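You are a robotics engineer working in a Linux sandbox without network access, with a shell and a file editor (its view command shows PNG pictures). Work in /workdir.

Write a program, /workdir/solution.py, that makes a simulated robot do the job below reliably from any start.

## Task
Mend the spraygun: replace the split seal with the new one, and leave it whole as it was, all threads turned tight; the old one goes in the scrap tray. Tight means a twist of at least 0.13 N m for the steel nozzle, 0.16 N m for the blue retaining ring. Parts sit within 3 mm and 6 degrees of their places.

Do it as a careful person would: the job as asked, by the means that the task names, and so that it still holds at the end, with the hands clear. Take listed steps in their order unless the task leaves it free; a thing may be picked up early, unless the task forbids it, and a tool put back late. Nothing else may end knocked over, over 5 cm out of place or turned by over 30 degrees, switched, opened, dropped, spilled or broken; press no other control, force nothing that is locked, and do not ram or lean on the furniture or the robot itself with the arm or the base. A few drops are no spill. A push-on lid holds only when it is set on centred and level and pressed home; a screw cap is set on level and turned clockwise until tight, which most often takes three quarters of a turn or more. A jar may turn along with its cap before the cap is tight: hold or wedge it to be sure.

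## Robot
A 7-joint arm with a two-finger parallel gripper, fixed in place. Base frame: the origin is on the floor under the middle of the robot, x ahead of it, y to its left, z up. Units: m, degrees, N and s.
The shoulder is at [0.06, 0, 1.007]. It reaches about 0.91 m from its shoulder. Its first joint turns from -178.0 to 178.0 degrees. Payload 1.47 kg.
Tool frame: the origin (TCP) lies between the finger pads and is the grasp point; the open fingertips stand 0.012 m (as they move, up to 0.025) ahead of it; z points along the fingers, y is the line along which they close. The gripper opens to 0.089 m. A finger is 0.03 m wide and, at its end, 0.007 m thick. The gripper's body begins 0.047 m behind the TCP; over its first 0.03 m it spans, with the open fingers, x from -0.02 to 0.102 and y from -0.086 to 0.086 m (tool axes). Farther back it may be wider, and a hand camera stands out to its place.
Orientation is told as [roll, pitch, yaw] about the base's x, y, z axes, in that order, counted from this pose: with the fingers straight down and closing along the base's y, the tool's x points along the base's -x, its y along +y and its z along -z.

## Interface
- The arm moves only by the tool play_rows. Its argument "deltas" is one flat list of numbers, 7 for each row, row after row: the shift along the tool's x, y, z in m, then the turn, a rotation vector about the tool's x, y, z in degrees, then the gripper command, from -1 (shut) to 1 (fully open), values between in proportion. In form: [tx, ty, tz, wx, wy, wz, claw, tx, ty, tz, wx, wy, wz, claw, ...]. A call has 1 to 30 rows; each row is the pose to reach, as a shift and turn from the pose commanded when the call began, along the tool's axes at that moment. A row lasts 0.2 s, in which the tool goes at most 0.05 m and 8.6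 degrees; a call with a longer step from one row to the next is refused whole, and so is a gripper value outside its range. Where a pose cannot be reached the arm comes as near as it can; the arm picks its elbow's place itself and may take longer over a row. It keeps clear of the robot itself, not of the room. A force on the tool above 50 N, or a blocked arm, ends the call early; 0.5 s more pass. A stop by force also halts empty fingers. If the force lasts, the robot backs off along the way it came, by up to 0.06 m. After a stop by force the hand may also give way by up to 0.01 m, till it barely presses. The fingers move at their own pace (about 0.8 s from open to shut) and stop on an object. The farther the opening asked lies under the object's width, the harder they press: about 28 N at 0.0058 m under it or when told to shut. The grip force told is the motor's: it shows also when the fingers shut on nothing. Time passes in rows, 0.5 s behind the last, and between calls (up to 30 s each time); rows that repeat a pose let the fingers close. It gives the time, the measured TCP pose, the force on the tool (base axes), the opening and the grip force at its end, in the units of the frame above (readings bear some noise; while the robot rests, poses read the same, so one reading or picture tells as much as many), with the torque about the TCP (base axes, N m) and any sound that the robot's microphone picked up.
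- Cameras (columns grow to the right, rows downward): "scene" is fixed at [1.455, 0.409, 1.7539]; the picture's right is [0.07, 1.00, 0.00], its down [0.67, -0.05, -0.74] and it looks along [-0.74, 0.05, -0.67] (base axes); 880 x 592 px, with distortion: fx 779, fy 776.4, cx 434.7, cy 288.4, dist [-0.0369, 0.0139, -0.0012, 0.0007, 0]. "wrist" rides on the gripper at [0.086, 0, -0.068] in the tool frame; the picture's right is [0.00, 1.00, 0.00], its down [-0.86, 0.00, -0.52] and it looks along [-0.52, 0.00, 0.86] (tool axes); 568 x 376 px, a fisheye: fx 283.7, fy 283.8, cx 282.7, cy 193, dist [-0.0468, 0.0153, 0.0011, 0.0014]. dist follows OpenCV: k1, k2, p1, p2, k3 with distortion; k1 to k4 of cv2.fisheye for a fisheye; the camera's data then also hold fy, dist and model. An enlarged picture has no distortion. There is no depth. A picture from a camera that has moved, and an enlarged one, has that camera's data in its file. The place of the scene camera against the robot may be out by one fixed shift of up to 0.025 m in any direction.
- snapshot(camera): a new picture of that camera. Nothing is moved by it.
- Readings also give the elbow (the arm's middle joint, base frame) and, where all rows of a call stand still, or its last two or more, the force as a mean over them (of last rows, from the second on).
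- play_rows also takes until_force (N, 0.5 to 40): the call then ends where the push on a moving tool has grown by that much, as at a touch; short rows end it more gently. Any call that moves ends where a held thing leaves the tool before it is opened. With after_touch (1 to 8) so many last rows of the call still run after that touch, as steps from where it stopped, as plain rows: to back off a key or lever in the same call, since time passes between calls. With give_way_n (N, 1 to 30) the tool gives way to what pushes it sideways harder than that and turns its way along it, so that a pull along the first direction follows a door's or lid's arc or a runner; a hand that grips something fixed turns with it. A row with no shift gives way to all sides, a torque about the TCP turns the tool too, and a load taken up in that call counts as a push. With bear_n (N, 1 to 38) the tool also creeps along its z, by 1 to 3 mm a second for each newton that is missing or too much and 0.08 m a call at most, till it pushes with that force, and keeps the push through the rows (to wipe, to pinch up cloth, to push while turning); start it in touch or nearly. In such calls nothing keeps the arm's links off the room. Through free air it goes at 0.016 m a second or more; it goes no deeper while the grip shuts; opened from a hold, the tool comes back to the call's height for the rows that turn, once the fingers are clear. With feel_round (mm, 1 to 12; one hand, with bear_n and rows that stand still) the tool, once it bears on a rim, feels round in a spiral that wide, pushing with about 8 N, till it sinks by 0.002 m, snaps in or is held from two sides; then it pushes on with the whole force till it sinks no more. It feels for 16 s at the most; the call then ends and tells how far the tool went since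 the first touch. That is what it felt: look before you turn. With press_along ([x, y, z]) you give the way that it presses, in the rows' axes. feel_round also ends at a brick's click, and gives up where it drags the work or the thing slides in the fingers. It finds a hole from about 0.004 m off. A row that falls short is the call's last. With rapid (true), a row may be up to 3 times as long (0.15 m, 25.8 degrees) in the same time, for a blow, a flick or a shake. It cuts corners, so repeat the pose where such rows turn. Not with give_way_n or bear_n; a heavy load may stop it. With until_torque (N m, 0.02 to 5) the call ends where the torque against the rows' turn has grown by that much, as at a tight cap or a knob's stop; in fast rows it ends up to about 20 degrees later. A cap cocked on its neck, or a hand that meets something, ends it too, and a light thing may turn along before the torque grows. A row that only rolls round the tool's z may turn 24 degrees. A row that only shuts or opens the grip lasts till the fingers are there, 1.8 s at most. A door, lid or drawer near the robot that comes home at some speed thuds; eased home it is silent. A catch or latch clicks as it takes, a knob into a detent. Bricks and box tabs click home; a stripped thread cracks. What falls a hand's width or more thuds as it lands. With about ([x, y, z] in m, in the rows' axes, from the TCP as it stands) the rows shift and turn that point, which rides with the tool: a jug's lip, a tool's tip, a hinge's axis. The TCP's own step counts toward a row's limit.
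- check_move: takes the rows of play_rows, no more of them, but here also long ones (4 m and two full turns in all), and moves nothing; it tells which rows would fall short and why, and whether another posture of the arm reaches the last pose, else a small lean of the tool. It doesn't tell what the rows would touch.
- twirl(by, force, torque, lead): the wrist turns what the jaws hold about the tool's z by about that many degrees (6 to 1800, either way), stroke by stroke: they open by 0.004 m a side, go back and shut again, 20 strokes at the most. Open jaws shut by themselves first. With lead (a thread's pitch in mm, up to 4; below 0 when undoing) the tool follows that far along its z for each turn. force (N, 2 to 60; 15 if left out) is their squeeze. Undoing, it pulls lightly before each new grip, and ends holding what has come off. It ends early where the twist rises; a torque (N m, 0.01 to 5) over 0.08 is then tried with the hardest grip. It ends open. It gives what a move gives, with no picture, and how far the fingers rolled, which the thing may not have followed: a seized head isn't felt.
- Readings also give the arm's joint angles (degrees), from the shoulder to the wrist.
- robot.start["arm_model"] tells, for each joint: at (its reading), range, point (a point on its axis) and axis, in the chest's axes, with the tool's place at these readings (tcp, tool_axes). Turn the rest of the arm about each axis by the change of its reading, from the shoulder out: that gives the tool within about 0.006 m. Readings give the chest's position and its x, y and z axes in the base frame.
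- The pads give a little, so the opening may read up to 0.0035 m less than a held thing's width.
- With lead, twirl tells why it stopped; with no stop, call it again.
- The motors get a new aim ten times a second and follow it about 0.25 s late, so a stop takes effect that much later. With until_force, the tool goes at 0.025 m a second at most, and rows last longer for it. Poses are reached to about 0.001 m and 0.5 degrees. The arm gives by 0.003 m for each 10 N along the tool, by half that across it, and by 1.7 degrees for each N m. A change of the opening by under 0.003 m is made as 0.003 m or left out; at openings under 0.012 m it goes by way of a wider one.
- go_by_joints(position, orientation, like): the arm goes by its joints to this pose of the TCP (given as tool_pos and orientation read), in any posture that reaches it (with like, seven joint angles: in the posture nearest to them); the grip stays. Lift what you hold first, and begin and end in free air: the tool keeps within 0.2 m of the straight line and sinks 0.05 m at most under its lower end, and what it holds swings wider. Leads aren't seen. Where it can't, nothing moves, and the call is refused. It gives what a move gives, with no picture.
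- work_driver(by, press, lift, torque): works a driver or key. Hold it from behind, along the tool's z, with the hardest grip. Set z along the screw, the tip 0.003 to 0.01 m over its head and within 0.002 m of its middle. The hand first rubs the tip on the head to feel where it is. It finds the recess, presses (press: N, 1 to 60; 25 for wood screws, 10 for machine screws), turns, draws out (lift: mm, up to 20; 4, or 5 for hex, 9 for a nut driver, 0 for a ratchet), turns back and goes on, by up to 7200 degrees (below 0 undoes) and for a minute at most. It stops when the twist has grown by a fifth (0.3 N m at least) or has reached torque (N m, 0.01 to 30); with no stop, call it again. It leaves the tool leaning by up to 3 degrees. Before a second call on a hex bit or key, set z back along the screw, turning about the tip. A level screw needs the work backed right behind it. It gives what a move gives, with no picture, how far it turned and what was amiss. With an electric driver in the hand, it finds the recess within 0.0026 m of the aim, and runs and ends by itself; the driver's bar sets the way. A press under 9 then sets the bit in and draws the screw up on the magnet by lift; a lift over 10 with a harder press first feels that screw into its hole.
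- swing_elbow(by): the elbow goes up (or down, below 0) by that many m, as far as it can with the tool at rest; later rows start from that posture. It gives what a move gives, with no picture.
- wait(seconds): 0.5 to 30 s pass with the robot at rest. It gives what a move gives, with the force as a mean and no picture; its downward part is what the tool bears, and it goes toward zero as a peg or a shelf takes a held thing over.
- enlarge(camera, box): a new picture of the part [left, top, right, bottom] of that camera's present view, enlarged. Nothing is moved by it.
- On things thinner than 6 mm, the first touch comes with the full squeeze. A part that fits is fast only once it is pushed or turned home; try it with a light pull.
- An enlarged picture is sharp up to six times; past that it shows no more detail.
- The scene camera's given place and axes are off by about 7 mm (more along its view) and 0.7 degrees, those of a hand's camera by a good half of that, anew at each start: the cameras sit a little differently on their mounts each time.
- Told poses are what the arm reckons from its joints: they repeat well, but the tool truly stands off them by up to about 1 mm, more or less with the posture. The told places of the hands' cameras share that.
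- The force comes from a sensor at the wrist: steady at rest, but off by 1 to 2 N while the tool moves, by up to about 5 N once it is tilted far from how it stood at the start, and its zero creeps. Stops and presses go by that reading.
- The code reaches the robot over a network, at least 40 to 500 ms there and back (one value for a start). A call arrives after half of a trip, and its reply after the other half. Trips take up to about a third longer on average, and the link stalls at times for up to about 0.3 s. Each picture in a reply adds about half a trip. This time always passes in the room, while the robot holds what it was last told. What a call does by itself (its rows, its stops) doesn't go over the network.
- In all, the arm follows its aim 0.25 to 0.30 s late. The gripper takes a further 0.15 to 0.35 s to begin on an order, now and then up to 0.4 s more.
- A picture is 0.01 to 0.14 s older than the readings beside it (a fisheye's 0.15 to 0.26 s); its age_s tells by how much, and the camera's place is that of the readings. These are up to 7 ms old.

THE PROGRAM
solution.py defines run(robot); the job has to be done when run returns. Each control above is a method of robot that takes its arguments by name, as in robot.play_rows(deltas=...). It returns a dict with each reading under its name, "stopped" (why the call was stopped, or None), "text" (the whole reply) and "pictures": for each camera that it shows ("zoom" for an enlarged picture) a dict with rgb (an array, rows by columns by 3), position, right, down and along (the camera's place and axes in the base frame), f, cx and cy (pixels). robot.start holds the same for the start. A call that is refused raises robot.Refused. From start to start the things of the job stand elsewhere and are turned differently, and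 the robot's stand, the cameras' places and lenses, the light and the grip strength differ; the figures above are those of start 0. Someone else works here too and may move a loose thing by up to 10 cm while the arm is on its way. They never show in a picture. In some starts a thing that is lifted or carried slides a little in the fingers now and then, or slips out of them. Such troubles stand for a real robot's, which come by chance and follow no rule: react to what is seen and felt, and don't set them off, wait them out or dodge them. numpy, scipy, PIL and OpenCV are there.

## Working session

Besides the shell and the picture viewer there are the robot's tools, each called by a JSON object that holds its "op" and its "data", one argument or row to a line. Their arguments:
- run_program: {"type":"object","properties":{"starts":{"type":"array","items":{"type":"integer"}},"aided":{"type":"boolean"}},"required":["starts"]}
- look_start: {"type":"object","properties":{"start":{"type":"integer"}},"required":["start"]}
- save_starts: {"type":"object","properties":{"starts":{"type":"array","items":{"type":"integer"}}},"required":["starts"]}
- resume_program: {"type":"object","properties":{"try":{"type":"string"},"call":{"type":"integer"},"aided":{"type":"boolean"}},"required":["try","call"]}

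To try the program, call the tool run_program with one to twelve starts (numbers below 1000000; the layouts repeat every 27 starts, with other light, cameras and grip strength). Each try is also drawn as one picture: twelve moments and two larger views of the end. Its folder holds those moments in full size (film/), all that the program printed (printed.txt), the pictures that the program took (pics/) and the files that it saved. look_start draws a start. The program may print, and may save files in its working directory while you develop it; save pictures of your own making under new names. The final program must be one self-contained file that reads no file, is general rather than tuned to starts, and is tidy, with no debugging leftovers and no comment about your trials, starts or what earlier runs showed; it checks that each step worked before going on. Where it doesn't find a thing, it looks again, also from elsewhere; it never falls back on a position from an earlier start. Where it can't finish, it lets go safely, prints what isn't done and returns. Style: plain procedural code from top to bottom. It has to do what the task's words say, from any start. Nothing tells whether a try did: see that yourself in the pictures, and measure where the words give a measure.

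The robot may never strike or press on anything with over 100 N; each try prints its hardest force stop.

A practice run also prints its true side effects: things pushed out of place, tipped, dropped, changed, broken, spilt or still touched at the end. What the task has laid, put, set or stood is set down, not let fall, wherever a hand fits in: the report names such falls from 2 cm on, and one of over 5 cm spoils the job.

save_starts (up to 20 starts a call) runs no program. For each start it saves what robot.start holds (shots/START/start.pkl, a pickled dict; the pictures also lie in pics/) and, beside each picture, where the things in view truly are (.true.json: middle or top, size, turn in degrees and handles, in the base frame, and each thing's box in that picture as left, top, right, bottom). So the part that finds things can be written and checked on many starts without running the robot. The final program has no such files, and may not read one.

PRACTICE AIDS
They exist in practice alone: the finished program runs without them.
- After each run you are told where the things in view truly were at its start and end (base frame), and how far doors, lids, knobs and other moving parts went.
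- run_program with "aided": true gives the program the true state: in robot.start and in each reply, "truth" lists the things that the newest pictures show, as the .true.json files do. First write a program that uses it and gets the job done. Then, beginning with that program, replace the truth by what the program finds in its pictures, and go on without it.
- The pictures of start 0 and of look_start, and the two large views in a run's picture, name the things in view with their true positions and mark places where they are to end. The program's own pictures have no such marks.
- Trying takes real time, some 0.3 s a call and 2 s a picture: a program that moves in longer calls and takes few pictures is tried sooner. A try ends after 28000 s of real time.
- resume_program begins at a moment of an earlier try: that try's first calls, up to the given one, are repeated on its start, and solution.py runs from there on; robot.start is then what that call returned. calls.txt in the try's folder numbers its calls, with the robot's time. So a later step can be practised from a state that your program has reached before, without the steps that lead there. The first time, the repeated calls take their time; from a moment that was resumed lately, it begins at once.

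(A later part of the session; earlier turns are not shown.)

```bash
cd /workdir && cat src/p4_colour.py src/p5_arm.py
```

```text
# ---------------------------------------------------------------- colours

def tints(view, points):
    """Red and blue against green, and brightness, where these points show; not a number outside the picture."""
    pixels = project(view, points)
    red, green, blue = np.moveaxis(sample(cv2.GaussianBlur(view['log'], (0, 0), 0.7), pixels), -1, 0)
    values = np.stack([red - green, blue - green, green], -1)
    return np.where((in_picture(view, pixels) & (green > 2.7))[..., None], values, np.nan)


def nose_scores(view, places):
    """How much each place looks like the foot of a blue ring with a brass cap on it, from 0 to 1."""
    front = unit((view['place'] - places) * [1, 1, 0])
    basis = np.stack([front, np.cross(UP, front), np.tile(UP, (len(places), 1))], 1)
    near = circle(1, 0)[[12, 13, 14, 15, 0, 1, 2, 3, 4]]
    ring = np.vstack([near * 0.021 + 0.031 * UP, near[2:7:2] * 0.023 + 0.02 * UP])
    cap = circle(0.011, 0.049, 8)
    beside = np.vstack([lattice([0], [-0.031, 0.031], [0.01, 0.022, 0.034]), [0.026, 0, -0.012]])
    seen = np.nan_to_num(tints(view, places[:, None] + np.vstack([ring, cap, beside]) @ basis))
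    on_ring, on_cap, outside = np.split(seen[..., 1] - seen[..., 0], [len(ring), len(ring) + len(cap)], axis=1)
    level, cast = on_ring.mean(1, keepdims=True), np.median(view['log'][..., 2] - view['log'][..., 0])
    return (ramp(on_ring - cast, 0.1, 0.5).mean(1) * ramp(level - on_cap, 0.3, 1.0).mean(1)
            * ramp(level - outside, 0.0, 0.35).mean(1))


def nose_candidates(view):
    """Places within the arm's reach where the picture may show the gun's nose, the likeliest first."""
    blueness = cv2.GaussianBlur(view['log'][..., 2] - view['log'][..., 0], (0, 0), 1)
    rows, columns = np.nonzero(blueness[::2, ::2] > np.median(blueness) + 0.25)
    if not len(rows):
        return []
    sights = rays(view, 2 * np.column_stack([columns, rows]))
    best, places = np.zeros(len(sights)), np.zeros((len(sights), 3))
    for far in np.geomspace(0.15, 2.2, 34):
        feet = view['place'] + sights * far + unit(sights * [1, 1, 0]) * 0.021 - 0.025 * UP
        within = np.flatnonzero(reach_to_spare(feet + 0.1 * UP, -UP) > -0.08)
        if len(within):
            scores = nose_scores(view, feet[within])
            better = scores > best[within]
            best[within[better]], places[within[better]] = scores[better], feet[within[better]]
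    return [places[i] for i in peaks(sights, best, 0.2, 0.07)]


def peaks(points, scores, least, apart, most=3):
    """The indices of the best points that lie this far apart."""
    found = []
    while len(found) < most and scores.max() > least:
        found.append(scores.argmax())
        scores = np.where(np.linalg.norm(points - points[found[-1]], axis=1) < apart, 0, scores)
    return found


def against_bench(view, points):
    return tints(view, points) - view['bench']


def likeness(seen, tint):
    """1 where a tint against the bench is this one, 0 where it is the bench's or some other."""
    own, plain, size = (np.linalg.norm(v * TINT_WEIGHTS, axis=-1) for v in (seen - tint, seen, tint))
    return np.nan_to_num(ramp(plain - own, -0.03, 0.08) * ramp(own / size, 1.1, 0.65))


def wood_likeness(seen):
    return ramp(np.hypot(seen[..., 0], seen[..., 1]), 0.14, 0.08) * ramp(np.abs(seen[..., 2]), 0.7, 0.5)


def colour_fits(view, part, pose):
    """Whether the part shows its colour in this pose, glare aside; the mottled old seal must only not be green."""
    if abs(axis_of(pose)[2]) > 0.7:
        points = placed(pose, circle(*part['face'], 32))
    else:
        radius, low, high = part['drums'][-1]
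        points = placed(pose, np.vstack([circle(radius, z, 24) for z in np.linspace(low + 0.002, high - 0.002, 3)]))
        points = points[np.argsort(np.linalg.norm(points - view['place'], axis=1))[:24]]
    seen = against_bench(view, points)
    if part is OLD_SEAL:
        return likeness(seen, NEW_SEAL['tint']).mean() < 0.25
    glare = sample(view['rgb'], project(view, points)).max(-1) > 248
    return np.maximum(likeness(seen, part['tint']), 0.4 * glare).mean() > 0.25


def stands_out(seen):
    """1 where a map of tints differs from its surroundings."""
    levels = np.clip(np.nan_to_num(seen) * TINT_WEIGHTS * 170 + 128, 0, 255).astype(np.uint8)
    return ramp(np.linalg.norm(levels - cv2.medianBlur(levels, 27).astype(float), axis=-1) / 170, 0.04, 0.09)


def ring_mean(image, radius):
    """The mean of a map of the bench along a circle about each cell."""
    ticks = np.arange(-20, 21) * CELL
    kernel = ramp(np.abs(np.hypot(*np.meshgrid(ticks, ticks)) - radius), CELL, 0)
    return cv2.filter2D(image, -1, kernel / kernel.sum())


def part_scores(job, view, part):
    """How much the part seems to stand on each cell of the bench, from 0 to 1."""
    radius, height = part['face']
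    seen = against_bench(view, job.cells + height * UP)
    like = likeness(seen, part['tint']) if part['tint'] else stands_out(seen)
    return ring_mean(like, radius) * (1 - ring_mean(like, part['drums'][-1][0] + 0.006 + 0.25 * height)) * job.bench


def fallen_scores(job, view, part):
    """How much the part seems to lie on each cell: by what is new since the first picture from here, or by colour."""
    points, radius = job.cells + part['face'][1] / 2 * UP, part['drums'][0][0]
    first = min(job.first_views, key=lambda other: np.linalg.norm(other['place'] - view['place']))
    if np.linalg.norm(first['place'] - view['place']) < 0.004:
        then, now = (np.nan_to_num(tints(v, points)) for v in (first, view))
        like = ramp(np.min([np.linalg.norm((now - np.roll(then, shift, (0, 1))) * TINT_WEIGHTS, axis=-1)
                            for shift in lattice([-1, 0, 1], [-1, 0, 1])], 0), 0.05, 0.12)
    else:
        seen = against_bench(view, points)
        like = likeness(seen, part['tint']) if part['tint'] else stands_out(seen)
    like = like.astype(np.float32)
    return cv2.GaussianBlur(like, (0, 0), 0.6 * radius / CELL) * (1 - ring_mean(like, radius + 0.018)) * job.bench


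def find_tray(job, views):
    """The red tray's middle and heading, or None if these views do not show all of it."""
    red = np.max([likeness(against_bench(v, job.cells + TRAY['rim'] * UP), TRAY['tint']) for v in views], 0)
    labels, count = ndimage.label(ndimage.binary_opening((red > 0.5) & job.bench, iterations=2))
    for label in range(1, count + 1):
        middle, sides, angle = cv2.minAreaRect((job.cells[labels == label][:, :2] * 1000).astype(np.float32))
        if np.abs(np.sort(sides) / 2000 - TRAY['half']).max() < 0.011:
            return np.r_[np.array(middle) / 1000, job.cells[0, 0, 2]], angle + (90 if sides[0] > sides[1] else 0)
    return None


def gun_heading(job, views):
    """The direction that points away from the gun's handle."""
    along = np.linspace(0.04, 0.12, 17)[:, None]
    handle = along * [-1, 0, -0.11] + [0, 0, 0.066]
    trigger = along[:12] * [-1, 0, -0.2] + [0, 0, 0.098]
    edge = np.vstack([lattice([-1, 1], np.linspace(-0.9, 0.9, 8), [1]), lattice([-0.9, -0.7, -0.5, 0.5, 0.7, 0.9], [-1, 1], [1])])
    solid = np.vstack([handle, trigger, edge * [0.047, 0.042, 0.007]])
    headings = np.arange(0, 360, 1.0)
    turns = np.array([turn_about_up(heading).T for heading in headings])
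    scores = 0
    for view in views:
        inside, outside = (np.nan_to_num(wood_likeness(against_bench(view, job.gun - RING_OVER_BENCH * UP + points @ turns)), nan=0.5)
                           for points in (solid, edge * [0.054, 0.049, 0.004]))
        scores = scores + outside.sum(1) - inside.sum(1)
    return headings[ndimage.gaussian_filter1d(scores, 2, mode='wrap').argmax()]
# ---------------------------------------------------------------- the arm

def tool_axes(yaw, lean=0.0):
    """The fingers point down, or lean by so much toward the camera's side."""
    return turn_about_up(yaw) @ np.diag([-1.0, 1, -1]) @ Rotation.from_euler('y', lean, degrees=True).as_matrix()


def fingertip_reach(opening):
    """How far the fingertips stand ahead of the TCP."""
    return np.interp(opening, [0, 0.023, 0.035, 0.05, 0.07, 0.089], [0.0243, 0.0252, 0.0246, 0.0229, 0.0186, 0.0123])


def reach_to_spare(places, along):
    """How much of the arm's length is left with the TCP at these places and the fingers pointing along."""
    flange = places - HAND_LENGTH * along - SHOULDER
    outward = unit(flange - (flange * along).sum(-1, keepdims=True) * along)
    return ARM_LENGTH - np.linalg.norm(flange - WRIST_OFFSET * outward, axis=-1)


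def forearm(places, along):
    """The wrist's place and the direction from it to the raised elbow, with the TCP at these places."""
    flange = places - HAND_LENGTH * along
    inward = unit(SHOULDER - flange - ((SHOULDER - flange) @ along)[..., None] * along)
    wrist = flange + WRIST_OFFSET * inward
    span, toward = np.linalg.norm(SHOULDER - wrist, axis=-1, keepdims=True), unit(SHOULDER - wrist)
    angle = np.arccos(np.clip((span ** 2 + FOREARM ** 2 - UPPER_ARM ** 2) / (2 * span * FOREARM), -1, 1)) + 0.22
    return wrist, toward * np.cos(angle) + unit(UP - toward[..., 2:] * toward) * np.sin(angle)


def within_reach(place, along=-UP):
    """This place, drawn in toward the robot as far as needed."""
    while reach_to_spare(place, along) < 0 and np.linalg.norm((place - SHOULDER)[:2]) > 0.3:
        place = place - 0.002 * unit((place - SHOULDER) * [1, 1, 0])
    return place


def azimuth(places):
    return np.degrees(np.arctan2(places[..., 1] - SHOULDER[1], places[..., 0] - SHOULDER[0]))


def take_reading(job, reply, trust=1.0):
    """Notes a reading, and draws the pose believed to be commanded toward it by this share."""
    job.reading = reply
    job.at = np.array(reply['tool_pos'])
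    job.axes = Rotation.from_euler('xyz', reply['orientation'], degrees=True).as_matrix() @ tool_axes(0)
    job.aim = job.aim + trust * (job.at - job.aim)
    off = Rotation.from_matrix(job.aim_axes.T @ job.axes).as_rotvec()
    job.aim_axes = job.aim_axes @ Rotation.from_rotvec(trust * off).as_matrix()
    by_wrist = job.neutral - reply['joint angles'][6]
    job.yaw = by_wrist + wrapped(reply['orientation'][2] - by_wrist)
    dbg_reading(job, reply)  # DBG


def play(job, rows, **options):
    """Plays rows of a shift and a turn with the present grip, and tells whether they ran to their end."""
    deltas = np.column_stack([rows, np.full(len(rows), job.claw)])
    reply = job.robot.play_rows(deltas=deltas.ravel().tolist(), **options)
    through = not reply['stopped'] and 'out of reach' not in reply['text']
    job.aim = job.aim + job.aim_axes @ rows[-1, :3]
    job.aim_axes = job.aim_axes @ Rotation.from_rotvec(rows[-1, 3:], degrees=True).as_matrix()
    small = np.linalg.norm(rows[-1, :3]) < 0.04 and np.linalg.norm(rows[-1, 3:]) < 20
    astray = not through or np.linalg.norm(job.aim - reply['tool_pos']) > 0.0015
    take_reading(job, reply, 1.0 if astray else 0.3 if small else 0.7)
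    if job.hold and ('left the tool' in (reply['stopped'] or '') or not grips(job, job.hold)):
        job.hold = None
        raise Slip
    return through


def grips(job, hold):
    return hold.widths[0] - 0.004 < job.reading['opening'] < hold.widths[1] + 0.0025


def move(job, place, axes=None, step=0.03, **options):
    """Goes to this pose in a straight line, and tells whether it got there without a stop."""
    axes = job.aim_axes if axes is None else axes
    while True:
        turn = Rotation.from_matrix(job.aim_axes.T @ axes).as_rotvec(degrees=True)
        way = np.r_[(place - job.aim) @ job.aim_axes, turn]
        count = int(np.ceil(max(np.linalg.norm(way[:3]) / step, np.linalg.norm(turn) / 7, 1)))
        shares = np.minimum(np.arange(1, min(count + 1, 30) + 1) / count, 1)
        through = play(job, shares[:, None] * way, **options)
        if not through or count <= 30:
            return through


def travel(job, place, axes=None):
    """Goes through free air."""
    for _ in range(2):
        if not move(job, place, axes) and np.linalg.norm(job.at - place) > 0.012:
            raise Trouble('the arm was held up on its way')
        if np.linalg.norm(job.at - place) < 0.0015:
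            return


def roll_to(job, yaw):
    """Turns the upright tool about its own axis."""
    while abs(yaw - job.yaw) > 10:
        by = np.clip(job.yaw - yaw, -170, 170)
        count = int(np.ceil(abs(by) / 20))
        if not play(job, np.minimum(np.arange(1, count + 2) / count, 1)[:, None] * [0, 0, 0, 0, 0, by]):
            raise Trouble('the wrist was held up')


def open_to(job, opening):
    job.hold, job.claw = None, min(2 * opening / FULL_OPENING - 1, 1)
    play(job, np.zeros((1, 6)))


def close_on(job, hold):
    """Shuts the fingers and tells whether they have the width of this hold between them."""
    job.claw = -1
    play(job, np.zeros((1, 6)))
    play(job, np.zeros((2, 6)))
    return grips(job, hold)


def travel_height(job, hold):
    """The TCP's height at which a part so held clears the gun, even if it slides to the fingertips."""
    return job.gun[2] + (0.123 if hold and hold.part is RING else 0.108)


def rise(job):
    """Goes straight up to where the hand and what it holds clear the gun."""
    height = travel_height(job, job.hold)
    if job.aim[2] < height - 0.004:
        travel(job, within_reach(np.r_[job.aim[:2], height], job.aim_axes[:, 2]))


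def raise_elbow(job):
    """Brings the elbow back up if it has swung out to one side, where the forearm would hang low."""
    flange, elbow = job.at - HAND_LENGTH * job.axes[:, 2] - SHOULDER, job.reading['elbow'] - SHOULDER
    if abs(np.cross(unit(flange * [1, 1, 0]), elbow)[2]) > 0.045:
        take_reading(job, job.robot.swing_elbow(by=0.2))


def go_over(job, place, yaw, lean=0.0):
    """Goes to the travelling height over this place; wide turns are made over the gun, where there is room."""
    rise(job)
    over_gun = np.r_[job.gun[:2], travel_height(job, job.hold)]
    if abs(yaw - job.yaw) > 20 or np.linalg.norm((place - job.aim)[:2]) > 0.06:
        if np.linalg.norm(over_gun - job.aim) > 0.005 or job.axes[2, 2] > -0.9995:
            travel(job, over_gun, tool_axes(job.yaw))
        roll_to(job, yaw)
        raise_elbow(job)
    travel(job, np.r_[place[:2], over_gun[2]], tool_axes(yaw, lean))
    raise_elbow(job)


def feel_down(job, height, force=4.0, step=0.0015):
    """Lowers the tool gently to this height, and tells whether it met something on the way."""
    return not move(job, np.r_[job.aim[:2], height], step=step, until_force=force)


# ---------------------------------------------------------------- taking pictures

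def wrist_view(job, picture):
    """A view of the wrist camera, with the bench's tint in it once the bench is known."""
    view = make_view(picture, job.correction)
    if job.wood is not None:
        seen = np.nan_to_num(tints(view, job.cells[job.bare][::5]), nan=9)
        seen = seen[np.linalg.norm(seen[:, :2] - job.wood[:2], axis=1) < 0.09]
        view['bench'] = np.median(seen, 0) if len(seen) > 15 else job.wood
    return view


def look(job):
    reply = job.robot.snapshot(camera='wrist')
    dbg_truth(job, reply)  # DBG
    return wrist_view(job, reply['pictures']['wrist'])


def look_closely(job, point, half):
    """An enlarged picture of what lies within this distance of a point."""
    lens = corrected(dict(job.lens, told_axes=job.axes @ job.lens['told_axes'],
                          told_place=job.at + job.axes @ job.lens['told_place']), job.correction)
    size = np.array(lens['rgb'].shape[1::-1])
    span = np.clip(half * lens['f'] / np.linalg.norm(point - lens['place']), 30, 150)
    middle = np.clip(project(lens, point), span, size - span)
    box = [int(edge) for edge in np.r_[middle - span, middle + span]]
    reply = job.robot.enlarge(camera='wrist', box=box)
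    dbg_truth(job, reply)  # DBG
    return wrist_view(job, reply['pictures']['zoom'])
```

```bash
cd /workdir && cat src/p6_plan.py src/p7_survey.py
```

```text
# ---------------------------------------------------------------- room for the hand

def signed_distance(taken):
    """Each cell's distance from the taken cells, below zero among them."""
    outside, inside = (cv2.distanceTransform(mask.astype(np.uint8), cv2.DIST_L2, 5) for mask in (~taken, taken))
    return np.clip((outside - inside - 0.5) * CELL, -0.15, 0.15)


def cell_of(job, points):
    index = np.clip(np.rint((points - job.cells[0, 0])[..., :2] / CELL).astype(int), 0, MAP_CELLS - 1)
    return index[..., 0], index[..., 1]


def by_the_gun(job, points):
    """The points' x and y in the gun's own axes."""
    return np.moveaxis(((points - job.gun) @ turn_about_up(job.heading))[..., :2], -1, 0)


def beyond_tray(job, points):
    """How far the points lie outside the tray's rim; below zero within it."""
    if not job.tray:
        return np.ones(points.shape[:-1])
    return (np.abs((points - job.tray[0]) @ turn_about_up(job.tray[1]))[..., :2] - TRAY['half']).max(-1)


def ground_at(job, place):
    """The point of the bench, the tray's floor or the holder's plate under this place."""
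    (x, y), (low, high, half, top) = by_the_gun(job, place), GUN_BOXES[0]
    height = TRAY['floor'] if beyond_tray(job, place) < 0 else top if low < x < high and abs(y) < half else 0
    return np.r_[place[:2], job.cells[0, 0, 2] + height]


def height_map(job, clutter_height, without=None):
    """How high things stand on the bench, if whatever is not known by name has this height."""
    heights, (x, y), gap = job.clutter * clutter_height, by_the_gun(job, job.cells), beyond_tray(job, job.cells)
    for low, high, half, top in GUN_BOXES:
        heights = np.maximum(heights, top * ((x > low) & (x < high) & (np.abs(y) < half)))
    heights = np.maximum(heights, TRAY['rim'] * ((gap > -0.006) & (gap < 0.001)))
    for part in PARTS:
        if part is not without and part['name'] in job.places:
            under = np.linalg.norm((job.cells - job.places[part['name']])[..., :2], axis=-1) < part['drums'][0][0]
            heights = np.maximum(heights, under * (part['face'][1] + 0.012))
    return heights


def room_map(job, clutter_height=TALL, without=None):
    """For each level over the bench, the distance from whatever reaches up to it."""
    heights = height_map(job, clutter_height, without)
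    levels = np.arange(0, TALL + 2.5 * LEVEL, LEVEL)
    return np.array([signed_distance(heights > max(level - 0.001, 0.001)) for level in levels])


def room_at(job, room, points):
    level = np.clip(((points[..., 2] - job.cells[0, 0, 2]) / LEVEL).astype(int), 0, len(room) - 1)
    return room[(level, *cell_of(job, points))]


def hand_points(opening):
    """Points, in the tool's frame, on the faces with which the hand would come down on something."""
    tip, across = fingertip_reach(opening), np.linspace(-1, 1, 5)
    side = np.vstack([lattice(0.015 * across, opening / 2 + np.array([0, 0.007]), [tip]),
                      lattice(0.015 * across, opening / 2 + np.array([0.012, 0.017]), [tip - 0.007]),
                      lattice([-0.015, 0.015], opening / 2 + np.array([0, 0.02]), [tip - 0.02, tip - 0.035]),
                      lattice(0.02 * across, np.linspace(0.006, opening / 2 + 0.042, 6), [tip - 0.054]),
                      lattice(np.linspace(0.03, 0.104, 7), [0.01, 0.03], [-0.047]),
                      lattice(0.04 * across, np.linspace(0.007, 0.056, 5), [-0.077])])
    return np.vstack([side, side * [1, -1, 1]])


def room_for_hand(job, room, places, axes, points):
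    """The least distance between other things and the hand, wrist or forearm, for each of these places of the TCP."""
    wrist, to_elbow = forearm(places, axes[:, 2])
    arm = np.stack([places - back * axes[:, 2] for back in (0.145, 0.195, HAND_LENGTH)]
                   + [wrist + far * to_elbow for far in (0, 0.06, 0.12, 0.18)], 1)
    radii = np.array([0.045, 0.05, 0.055, 0.055, 0.06, 0.07, 0.07])
    return np.minimum(room_at(job, room, places[:, None] + points @ axes.T).min(1),
                      (room_at(job, room, arm - radii[:, None] * UP) - radii).min(1))


def workable(job, hold, places, yaw):
    """Whether the arm reaches these places, and the travelling height over them, with its wrist well bent."""
    along = tool_axes(yaw, hold.lean)[:, 2]
    above = places * [1, 1, 0] + travel_height(job, hold) * UP
    twist = wrapped(azimuth(places) - 180 - job.neutral) + job.neutral - yaw
    bent = np.minimum(forearm(places, along)[1] @ along, forearm(above, along)[1] @ along) > -0.96
    return (reach_to_spare(above, along) > 0) & (np.abs(twist) < 150 - 0.3 * abs(hold.lean)) & bent


# ---------------------------------------------------------------- holds

def hold_for(part, lean=0.0, offset=0.0, axis=UP, yaw=0.0):
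    """A way to hold a part whose axis points so, or None if the pads would get too little of it.

    A hold has the tool's lean, the part's possible widths and, in the tool's frame, the part's axis and its foot:
    the point of the ground under its middle."""
    axes, middle = tool_axes(yaw, lean), depth_under(part, axis)
    widths, sideways = (part['width'], part['width']), abs(axis @ axes[:, 1])
    if axis[2] < 0.99:
        widths = (part['width'], 2 * part['drums'][0][0] + 0.002)
    if abs(axis[2]) > 0.7:
        low, top = np.array(part['hold']) + middle - part['height'] / 2
    else:
        low, top = middle - 0.012, middle + 0.001
        if sideways > 0.98:
            widths, sideways = (part['drums'][-1][2], part['height'] + 0.002), 0
    height = max(low, 0.0013 + 0.015 * abs(np.sin(np.radians(lean))))
    if sideways > 0.3 or height - offset * np.tan(np.radians(lean)) > top - 0.0035:
        return None
    fingertips = -offset * tool_axes(yaw)[:, 0] + height * UP
    foot = np.array([0, 0, fingertip_reach(widths[0])]) - fingertips @ axes
    return SimpleNamespace(part=part, lean=lean, offset=offset, widths=widths, foot=foot, axis=axis @ axes,
                           sideways=sideways)


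def tool_place(hold, foot, yaw):
    """Where the TCP is when the part so held has its foot here."""
    return foot - tool_axes(yaw, hold.lean) @ hold.foot


def with_lean(hold, lean):
    """The same hold with the tool leaning otherwise."""
    before, after = (UP @ axes * depth_under(hold.part, axes @ hold.axis) for axes in (tool_axes(0, hold.lean), tool_axes(0, lean)))
    return SimpleNamespace(**dict(vars(hold), lean=lean, foot=hold.foot + before - after))


def upright_lean(hold):
    """The tool's lean at which the held part would stand upright."""
    return np.degrees(np.arctan2(hold.axis[0], -hold.axis[2]))


def righting(hold):
    """The hold leant so that the part settles upright, or on its side if it was upside down; None if it cannot be."""
    lean = np.clip(upright_lean(hold), *LEAN_RANGE)
    if abs(hold.axis[1]) < 0.7 and (abs(upright_lean(hold) - lean) < 27 or abs(lean - hold.lean) > 70):
        return with_lean(hold, lean)
    return None


def grasp_cost(hold, standing):
    """A standing part is best taken square, any other so that the wrist can then set it upright."""
    if standing:
        return 0.4 * abs(hold.offset) + 0.0004 * abs(hold.lean)
    return 0.2 * abs(hold.offset) + 0.00004 * abs(hold.lean) + 0.01 * hold.sideways + (0 if righting(hold) else 0.007)


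def plan_grasp(job, part, failed):
    """The hold, yaw and opening that leave the hand most room at this part, and whether it may yet brush something."""
    foot, axis = job.places[part['name']], job.part_axes[part['name']]
    rooms = [room_map(job, height, part) for height in (0 if job.clutter[cell_of(job, foot)] else LOW, TALL)]
    leans, offsets = (0, -8, 8, -16, 16, -22, 28, *LEAN_RANGE), (0, -0.004, 0.004, -0.008, 0.008, -0.011, 0.011)
    options = []
    for lean, offset, yaw in lattice(leans, offsets, job.neutral + np.arange(-150, 151, 7.5)):
        hold = hold_for(part, lean, offset, axis, yaw)
        if hold and workable(job, hold, tool_place(hold, foot, yaw)[None], yaw)[0]:
            cost = grasp_cost(hold, axis[2] > 0.99) + 1e-5 * abs(yaw - job.yaw)
            cost += 0.006 * sum(abs(wrapped(yaw - other, 180)) < 20 and abs(lean - leant) < 12 for other, leant in failed)
            for slack in (0.016, 0.009):
                opening = hold.widths[1] + slack
                sure, unsure = (room_for_hand(job, room, tool_place(hold, foot, yaw)[None], tool_axes(yaw, lean),
                                              hand_points(opening))[0] for room in rooms)
                merit = 2 * min(sure, 0.001) + min(sure, 0.005) + 0.25 * min(sure, 0.016) + 0.15 * min(unsure, 0.01)
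                options.append((merit - cost + 0.3 * slack, hold, yaw, opening, unsure < 0.003))
    if not options:
        raise Trouble(f"the {part['name']} lies out of reach")
    dbg(job, 'grasp', *max(options, key=lambda option: option[0]))  # DBG
    return max(options, key=lambda option: option[0])[1:]


def parking_merits(job, hold, feet, yaws):
    """How good each of these places is, with each of these yaws, for setting the held part down."""
    room, cells, points = room_map(job), cell_of(job, feet), hand_points(hold.widths[1] + 0.016)
    around = room[0][cells] - hold.part['drums'][0][0]
    spread = [np.linalg.norm(feet - place, axis=1) - 0.03 for place in job.places.values()] + [around + 0.02]
    inside = signed_distance(~job.bench)[cells]
    merit = (np.minimum(around, 0.015) + 0.5 * np.minimum(np.min(spread, 0), 0.06) + np.minimum(inside, 0.05)
             + 0.2 * np.minimum(inside, 0.1) + 0.1 * np.minimum(reach_to_spare(feet + 0.22 * UP, -UP), 0.06)
             - 0.08 * np.linalg.norm((feet - job.gun)[:, :2], axis=1))
    way = job.gun + (feet - job.gun)[:, None] * np.linspace(0, 1, 12)[:, None]
    merit += np.minimum(room_at(job, room, way * [1, 1, 0] + (job.gun[2] + 0.12) * UP).min(1) - 0.09, 0)
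    usable = job.bare[cells] & (around > 0.005) & (inside > 0.035) & (beyond_tray(job, feet) > 0.02)
    merits = []
    for yaw in yaws:
        places, axes = tool_place(hold, feet, yaw), tool_axes(yaw, hold.lean)
        clear = room_for_hand(job, room, places, axes, points)
        toward_robot = np.abs(unit((feet - SHOULDER) * [1, 1, 0]) @ axes @ hold.axis)
        merits.append(np.where(usable & workable(job, hold, places, yaw), merit + 2 * np.minimum(clear, 0.008)
                               + np.minimum(clear, 0.025) - 0.02 * toward_robot - 2e-5 * abs(yaw - job.yaw), -1))
    return np.array(merits)


def plan_parking(job, hold):
    """The best free place on the bench, the yaw for setting the held part down there, and their merit."""
    feet = job.cells[::4, ::4][job.bare[::4, ::4]]
    feet = feet[np.linalg.norm((feet - job.gun)[:, :2], axis=1) < 0.27]
    yaws = job.neutral + np.arange(-150, 151, 20.0)
    merits = parking_merits(job, hold, feet, yaws)
    yaw, spot = np.unravel_index(merits.argmax(), merits.shape)
    if merits.max() < -0.1:
        raise Trouble('there is no free place on the bench')
    dbg(job, 'parking', hold, feet[spot], yaws[yaw], merits.max())  # DBG
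    return feet[spot], yaws[yaw], merits.max()


def plan_scrapping(job, hold):
    """The hold, leaning if the reach calls for it, and the yaw for setting the held part down in the tray."""
    room, points, options = room_map(job), hand_points(hold.widths[1] + 0.009), []
    for lean in (0, -10, 10):
        leaning = with_lean(hold, np.clip(upright_lean(hold), -10, 10) + lean)
        for yaw in job.neutral + np.arange(-150, 151, 7.5):
            place = tool_place(leaning, job.tray[0] + TRAY['floor'] * UP, yaw)[None]
            if workable(job, leaning, place, yaw)[0]:
                clear = room_for_hand(job, room, place, tool_axes(yaw, leaning.lean), points)[0]
                options.append((min(clear, 0.01) - 0.0006 * abs(lean) - 1e-5 * abs(yaw - job.yaw), leaning, yaw))
    if not options:
        raise Trouble('the scrap tray is out of reach')
    dbg(job, 'scrapping', *max(options, key=lambda option: option[0]))  # DBG
    return max(options, key=lambda option: option[0])[1:]
# ---------------------------------------------------------------- finding the gun and what lies round it

def find_gun(job):
    """Looks down from high up, first where the scene camera shows a likely nose, then all round."""
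    hints = [azimuth(place) for place in nose_candidates(make_view(job.robot.start['pictures']['scene']))]
    for direction in hints + [30, 75, -15, -60, 120, -105]:
        outward = turn_about_up(direction)[:, 0]
        job.neutral = direction - 180
        take_reading(job, job.robot.go_by_joints(
            position=(SHOULDER + 0.45 * outward + 0.17 * UP).tolist(), orientation=[0, 0, float(wrapped(job.neutral))],
            like=[float(direction), 0, 0, 90, 0, 90, 0]))
        travel(job, SHOULDER + 0.54 * outward + 0.17 * UP, tool_axes(job.neutral, 25))
        for place in nose_candidates(look(job)):
            view = look_closely(job, place + 0.03 * UP, 0.07)
            pose, quality = locate_alone(view, NOSE, upright(place), 0.02)
            dbg_fit(job, 'nose', view, NOSE, pose, quality, place)  # DBG
            if quality > 0.5 and nose_scores(view, pose[None, :3])[0] > 0.35:
                job.gun = pose[:3]
                job.neutral += wrapped(azimuth(job.gun) - direction)
                return
    raise Trouble('the spraygun was not found')


def measure_gun(job):
    """Measures the gun's place and the wrist camera's mount from several sides, and keeps wide pictures from there."""
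    travel(job, within_reach(job.gun + 0.22 * UP), tool_axes(job.neutral))
    wide, close = [], []
    for height, twist in ((0.14, -135), (0.14, -45), (0.14, 45), (0.14, 135), (0.095, 120), (0.095, 0), (0.095, -120)):
        place = within_reach(job.gun + height * UP)
        travel(job, place, tool_axes(job.yaw))
        roll_to(job, job.neutral + twist)
        if height > 0.1:
            wide.append(dict(look(job), tcp=job.aim, yaw=job.neutral + twist))
        close.append(look_closely(job, job.gun + 0.033 * UP, 0.045))
        if len(close) == 1:
            job.gun = locate_alone(close[0], NOSE, upright(job.gun), 0.02)[0][:3]
    pose, job.correction, quality = fit_mount(close, NOSE, upright(job.gun), 0.02)
    dbg(job, 'mount', pose, job.correction, quality)  # DBG
    if quality < 0.5:
        raise Trouble('the nose of the gun could not be measured')
    job.gun = pose[:3]
    ring_top = touch_ring(job)
    pose, job.correction, quality = fit_mount(close, NOSE, upright(np.r_[job.gun[:2], ring_top - 0.033]), 0.0002)
    dbg(job, 'mount', pose, job.correction, quality)  # DBG
    job.gun = pose[:3]
    note_spin(job, [corrected(view, job.correction) for view in close], CAP, home(job, CAP))
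    job.first_views = [corrected(view, job.correction) for view in wide]


def touch_ring(job):
    """The height of the ring's top, felt with the fingertips on both sides of the cap."""
    open_to(job, 0.039)
    level = job.gun[2] + 0.033 + fingertip_reach(job.reading['opening'])
    travel(job, np.r_[job.gun[:2], level + 0.02], tool_axes(job.yaw))
    for _ in range(2):
        if not feel_down(job, level - 0.02, 3.5, 0.001):
            raise Trouble('the ring is not where it was seen')
        touched = job.at[2]
        travel(job, np.r_[job.gun[:2], touched + 0.004])
    return touched - fingertip_reach(job.reading['opening'])


def home(job, part):
    """The part's pose when it sits in its place on the gun."""
    return upright(job.gun + part['seat'] * UP)


def note_spin(job, views, part, pose):
    """Notes how a part with marks is turned; the first time, that is how it belongs on the gun."""
    if 'repeat' in part:
        name, seen = part['name'], spin_of(views, part, pose)
        known = job.spins.get(name, job.home_spins.setdefault(name, seen))
        job.spins[name] = known + wrapped(seen - known, part['repeat'])
        dbg(job, 'spin', name, job.spins[name], job.home_spins[name])  # DBG


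def map_bench(job):
    """Maps where the bench is, where it is bare, and where things stand that the job has no name for."""
    views, ticks = job.first_views, (np.arange(MAP_CELLS) - MAP_CELLS // 2) * CELL
    job.cells = (job.gun + lattice(ticks, ticks, [-RING_OVER_BENCH])).reshape(MAP_CELLS, MAP_CELLS, 3)
    from_gun = np.linalg.norm((job.cells - job.gun)[..., :2], axis=-1)
    for view in views:
        view['bench'] = np.nanmedian(tints(view, job.cells[(from_gun > 0.07) & (from_gun < 0.15)]), 0)
    job.wood = np.median([view['bench'] for view in views], 0)
    wood = np.array([wood_likeness(against_bench(view, job.cells)) for view in views])
    labels, _ = ndimage.label(ndimage.binary_opening(np.nansum(wood, 0) > 0.4 * np.isfinite(wood).sum(0), iterations=2))
    job.bare = labels == 1 + np.bincount(labels[from_gun < 0.15], minlength=2)[1:].argmax()
    hull = cv2.convexHull(np.argwhere(job.bare)[:, ::-1].astype(np.int32))
    job.bench = cv2.fillConvexPoly(np.zeros(labels.shape, np.uint8), hull, 1) > 0
    job.heading = gun_heading(job, views)
    job.clutter = ndimage.binary_opening(job.bench & ~job.bare, iterations=6)
    job.tray = find_tray(job, views)
    x, y = by_the_gun(job, job.cells)
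    named = ((x > -0.16) & (x < 0.06) & (np.abs(y) < 0.06)) | (beyond_tray(job, job.cells) < 0.01)
    job.clutter = ndimage.binary_opening(job.clutter & ~named, iterations=8)
    job.bare = job.bench & ~job.clutter
    dbg_map(job)  # DBG


def measure_on_bench(job, part, place, least=0.45, any_pose=True):
    """Looks closely at this place, notes where exactly and how the part lies, and tells whether it is there."""
    view, ground = look_closely(job, place + part['face'][1] / 2 * UP, part['drums'][0][0] + 0.022), ground_at(job, place)
    shifts = grid_shifts(np.eye(3)[:2], (0.009, 0.009), (0.0007, 0.0007))
    pose, quality = best_fit(view, part, [upright(ground)], shifts, 0.0005, np.diag([0.003, 0.003, 0.0004, 0, 0])[:3])
    if any_pose and quality < 0.8:
        fallen, better = fit_fallen(view, part, ground)
        dbg(job, 'FALLEN', round(quality, 2), round(better, 2), middle_of(part, fallen), axis_of(fallen).round(2))  # DBG
        if better > max(quality + 0.1, 0.55):
            pose, quality = fallen, better
    dbg_fit(job, 'bench ' + part['name'], view, part, pose, quality, place)  # DBG
    if quality < least or not colour_fits(view, part, pose):
        return False
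    axis = UP if axis_of(pose)[2] > 0.99 else axis_of(pose)
    job.places[part['name']] = middle_of(part, pose) - depth_under(part, axis) * UP
    job.part_axes[part['name']] = axis
    if axis is UP:
        note_spin(job, [view], part, pose)
    return True


def try_peaks(job, part, scores, least, any_pose):
    """Looks closely at the cells that score best for the part, and tells whether it is on one of them."""
    for name, place in job.places.items():
        if name != part['name']:
            scores = scores * (np.linalg.norm((job.cells - place)[..., :2], axis=-1) > 0.022)
    cells = job.cells.reshape(-1, 3)
    return any(measure_on_bench(job, part, cells[i], 0.6, any_pose) for i in peaks(cells, scores.ravel(), least, 0.03))


def look_round(job):
    """Takes a wide picture and follows up the tray and the standing parts nearby, in case they have been moved."""
    view = look(job)
    job.tray = find_tray(job, [view]) or job.tray
    for part in PARTS:
        if part['name'] in job.places and part['tint'] and job.part_axes[part['name']] is UP:
            scores = part_scores(job, view, part)
            from_part, from_hand = (np.linalg.norm((job.cells - place)[..., :2], axis=-1)
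                                    for place in (job.places[part['name']], job.at))
            if scores[from_part < 0.005].max(initial=0) < 0.4:
                try_peaks(job, part, scores * (from_part < 0.13) * (from_hand < 0.13), 0.35, False)


def lookouts(job):
    """Brings the camera to one view of the bench after another: the first views, then leaning out from there."""
    for lean, higher in ((0, 0), (-22, 0.05)):
        for first in job.first_views[::1 if job.yaw < job.neutral else -1]:
            go_over(job, job.gun, first['yaw'])
            axes = tool_axes(first['yaw'], lean)
            travel(job, within_reach(first['tcp'] + higher * UP, axes[:, 2]), axes)
            yield look(job)


def search(job, part):
    """Finds a part that stands or lies somewhere on the bench."""
    job.places.pop(part['name'], None)
    rise(job)
    open_to(job, FULL_OPENING)
    if try_peaks(job, part, part_scores(job, look(job), part), 0.35, False):
        return
    for view in lookouts(job):
        if (try_peaks(job, part, fallen_scores(job, view, part), 0.25, True)
                or try_peaks(job, part, part_scores(job, view, part), 0.35, False)):
            return
    raise Trouble(f"the {part['name']} was not found")


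def search_tray(job):
    for view in lookouts(job):
        job.tray = find_tray(job, [view])
        if job.tray:
            return
    raise Trouble('the scrap tray was not found')


def fit_caught(job, part):
    """The pose and its quality if the part hangs on the nose high over its place, or askew."""
    middle = middle_of(part, home(job, part)) + 0.021 * UP
    view = look_closely(job, middle + part['face'][1] / 2 * UP, part['drums'][0][0] + 0.03)
    guesses = [tilted(part, middle, *attitude) for attitude in np.vstack([[0, 0], lattice([10, 22], range(0, 360, 45))])]
    shifts = grid_shifts(np.eye(3), (0.0053, 0.0053, 0.022), (0.0013, 0.0013, 0.0018))
    return view, *best_fit(view, part, guesses, shifts, 0.0008, np.diag([0.002, 0.002, 0.003, 0.08, 0.08]))


def height_on_gun(job, part):
    """Looks at the gun, and gives how far the part sits above its place, or None if it is not the topmost there."""
    if np.linalg.norm((job.aim - job.gun)[:2]) > 0.015:
        go_over(job, job.gun, np.clip(job.yaw, job.neutral - 150, job.neutral + 150))
    open_to(job, FULL_OPENING)
    travel(job, job.gun + 0.09 * UP, tool_axes(job.yaw))
    seat = home(job, part)
    view = look_closely(job, seat[:3] + part['face'][1] * UP, part['drums'][0][0] + 0.016)
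    shifts = grid_shifts(np.eye(3), (0.0008, 0.0008, 0.0095), (0.0007, 0.0007, 0.0007)) + 0.007 * UP
    pose, quality = best_fit(view, part, [seat], shifts, 0.0005, np.diag([0.0003, 0.0003, 0.003, 0, 0])[:3])
    if quality < 0.62:
        wider, caught, better = fit_caught(job, part)
        dbg(job, 'CAUGHT', round(quality, 2), round(better, 2), middle_of(part, caught), axis_of(caught).round(2))  # DBG
        if better > max(quality + 0.1, 0.55):
            view, pose, quality = wider, caught, better
    dbg_fit(job, 'gun ' + part['name'], view, part, pose, quality, seat[:3])  # DBG
    if quality < 0.5 or not colour_fits(view, part, pose):
        return None
    height = middle_of(part, pose)[2] - middle_of(part, seat)[2]
    if axis_of(pose)[2] < 0.996:
        return max(height, part.get('thread', 0) + 0.0025)
    note_spin(job, [view], part, pose)
    return height


def measure_in_hand(job):
    """Looks how the held part sits between the fingers, where it may have slid, and tells whether it was seen."""
    hold, part, opening = job.hold, job.hold.part, job.reading['opening']
    across, ahead = job.axes[:, 1], unit(np.cross(job.axes[:, 1], -UP))
    expected = np.r_[job.at + job.axes @ hold.foot, np.cross(UP, job.axes @ hold.axis)[:2]]
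    view = look_closely(job, expected[:3] + 0.6 * part['face'][1] * UP, part['drums'][0][0] + 0.018)
    fingers = [(job.at + job.axes @ [0, side * (opening / 2 + 0.0095), fingertip_reach(opening) - 0.04], job.axes,
                np.array([0.015, 0.01, 0.04])) for side in (-1, 1)]
    freedom = [np.r_[0.002 * ahead, 0, 0], np.r_[0.002 * UP, 0, 0], np.r_[0.0003 * across, 0, 0],
               np.r_[0, 0, 0, 0.04 * across[:2]]]
    shifts = grid_shifts([ahead, UP], (0.006, 0.006), (0.0006, 0.0006))
    pose, quality = best_fit(view, part, [expected], shifts, 0.0004, freedom, fingers)
    if quality < 0.8:
        guesses = [tilted(part, middle_of(part, expected) - 0.008 * UP, tilt, job.yaw) for tilt in range(-54, 55, 6)]
        shifts = grid_shifts([ahead, UP], (0.015, 0.018), (0.001, 0.001))
        slid, better = best_fit(view, part, guesses, shifts, 0.0007, freedom, fingers)
        dbg(job, 'SLID', round(quality, 2), round(better, 2))  # DBG
        if better > quality + 0.05:
            pose, quality = slid, better
    dbg_fit(job, 'hand ' + part['name'], view, part, pose, quality, expected[:3], fingers)  # DBG
    dbg(job, '   shift in tool', (1000 * ((pose[:3] - job.at) @ job.axes - hold.foot)).round(1), 'lean', np.degrees((pose - expected)[3:] @ across[:2]))  # DBG
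    if quality > 0.55:
        hold.foot, hold.axis = (pose[:3] - job.at) @ job.axes, axis_of(pose) @ job.axes
        hold.lean = upright_lean(hold)
    return quality > 0.55
```

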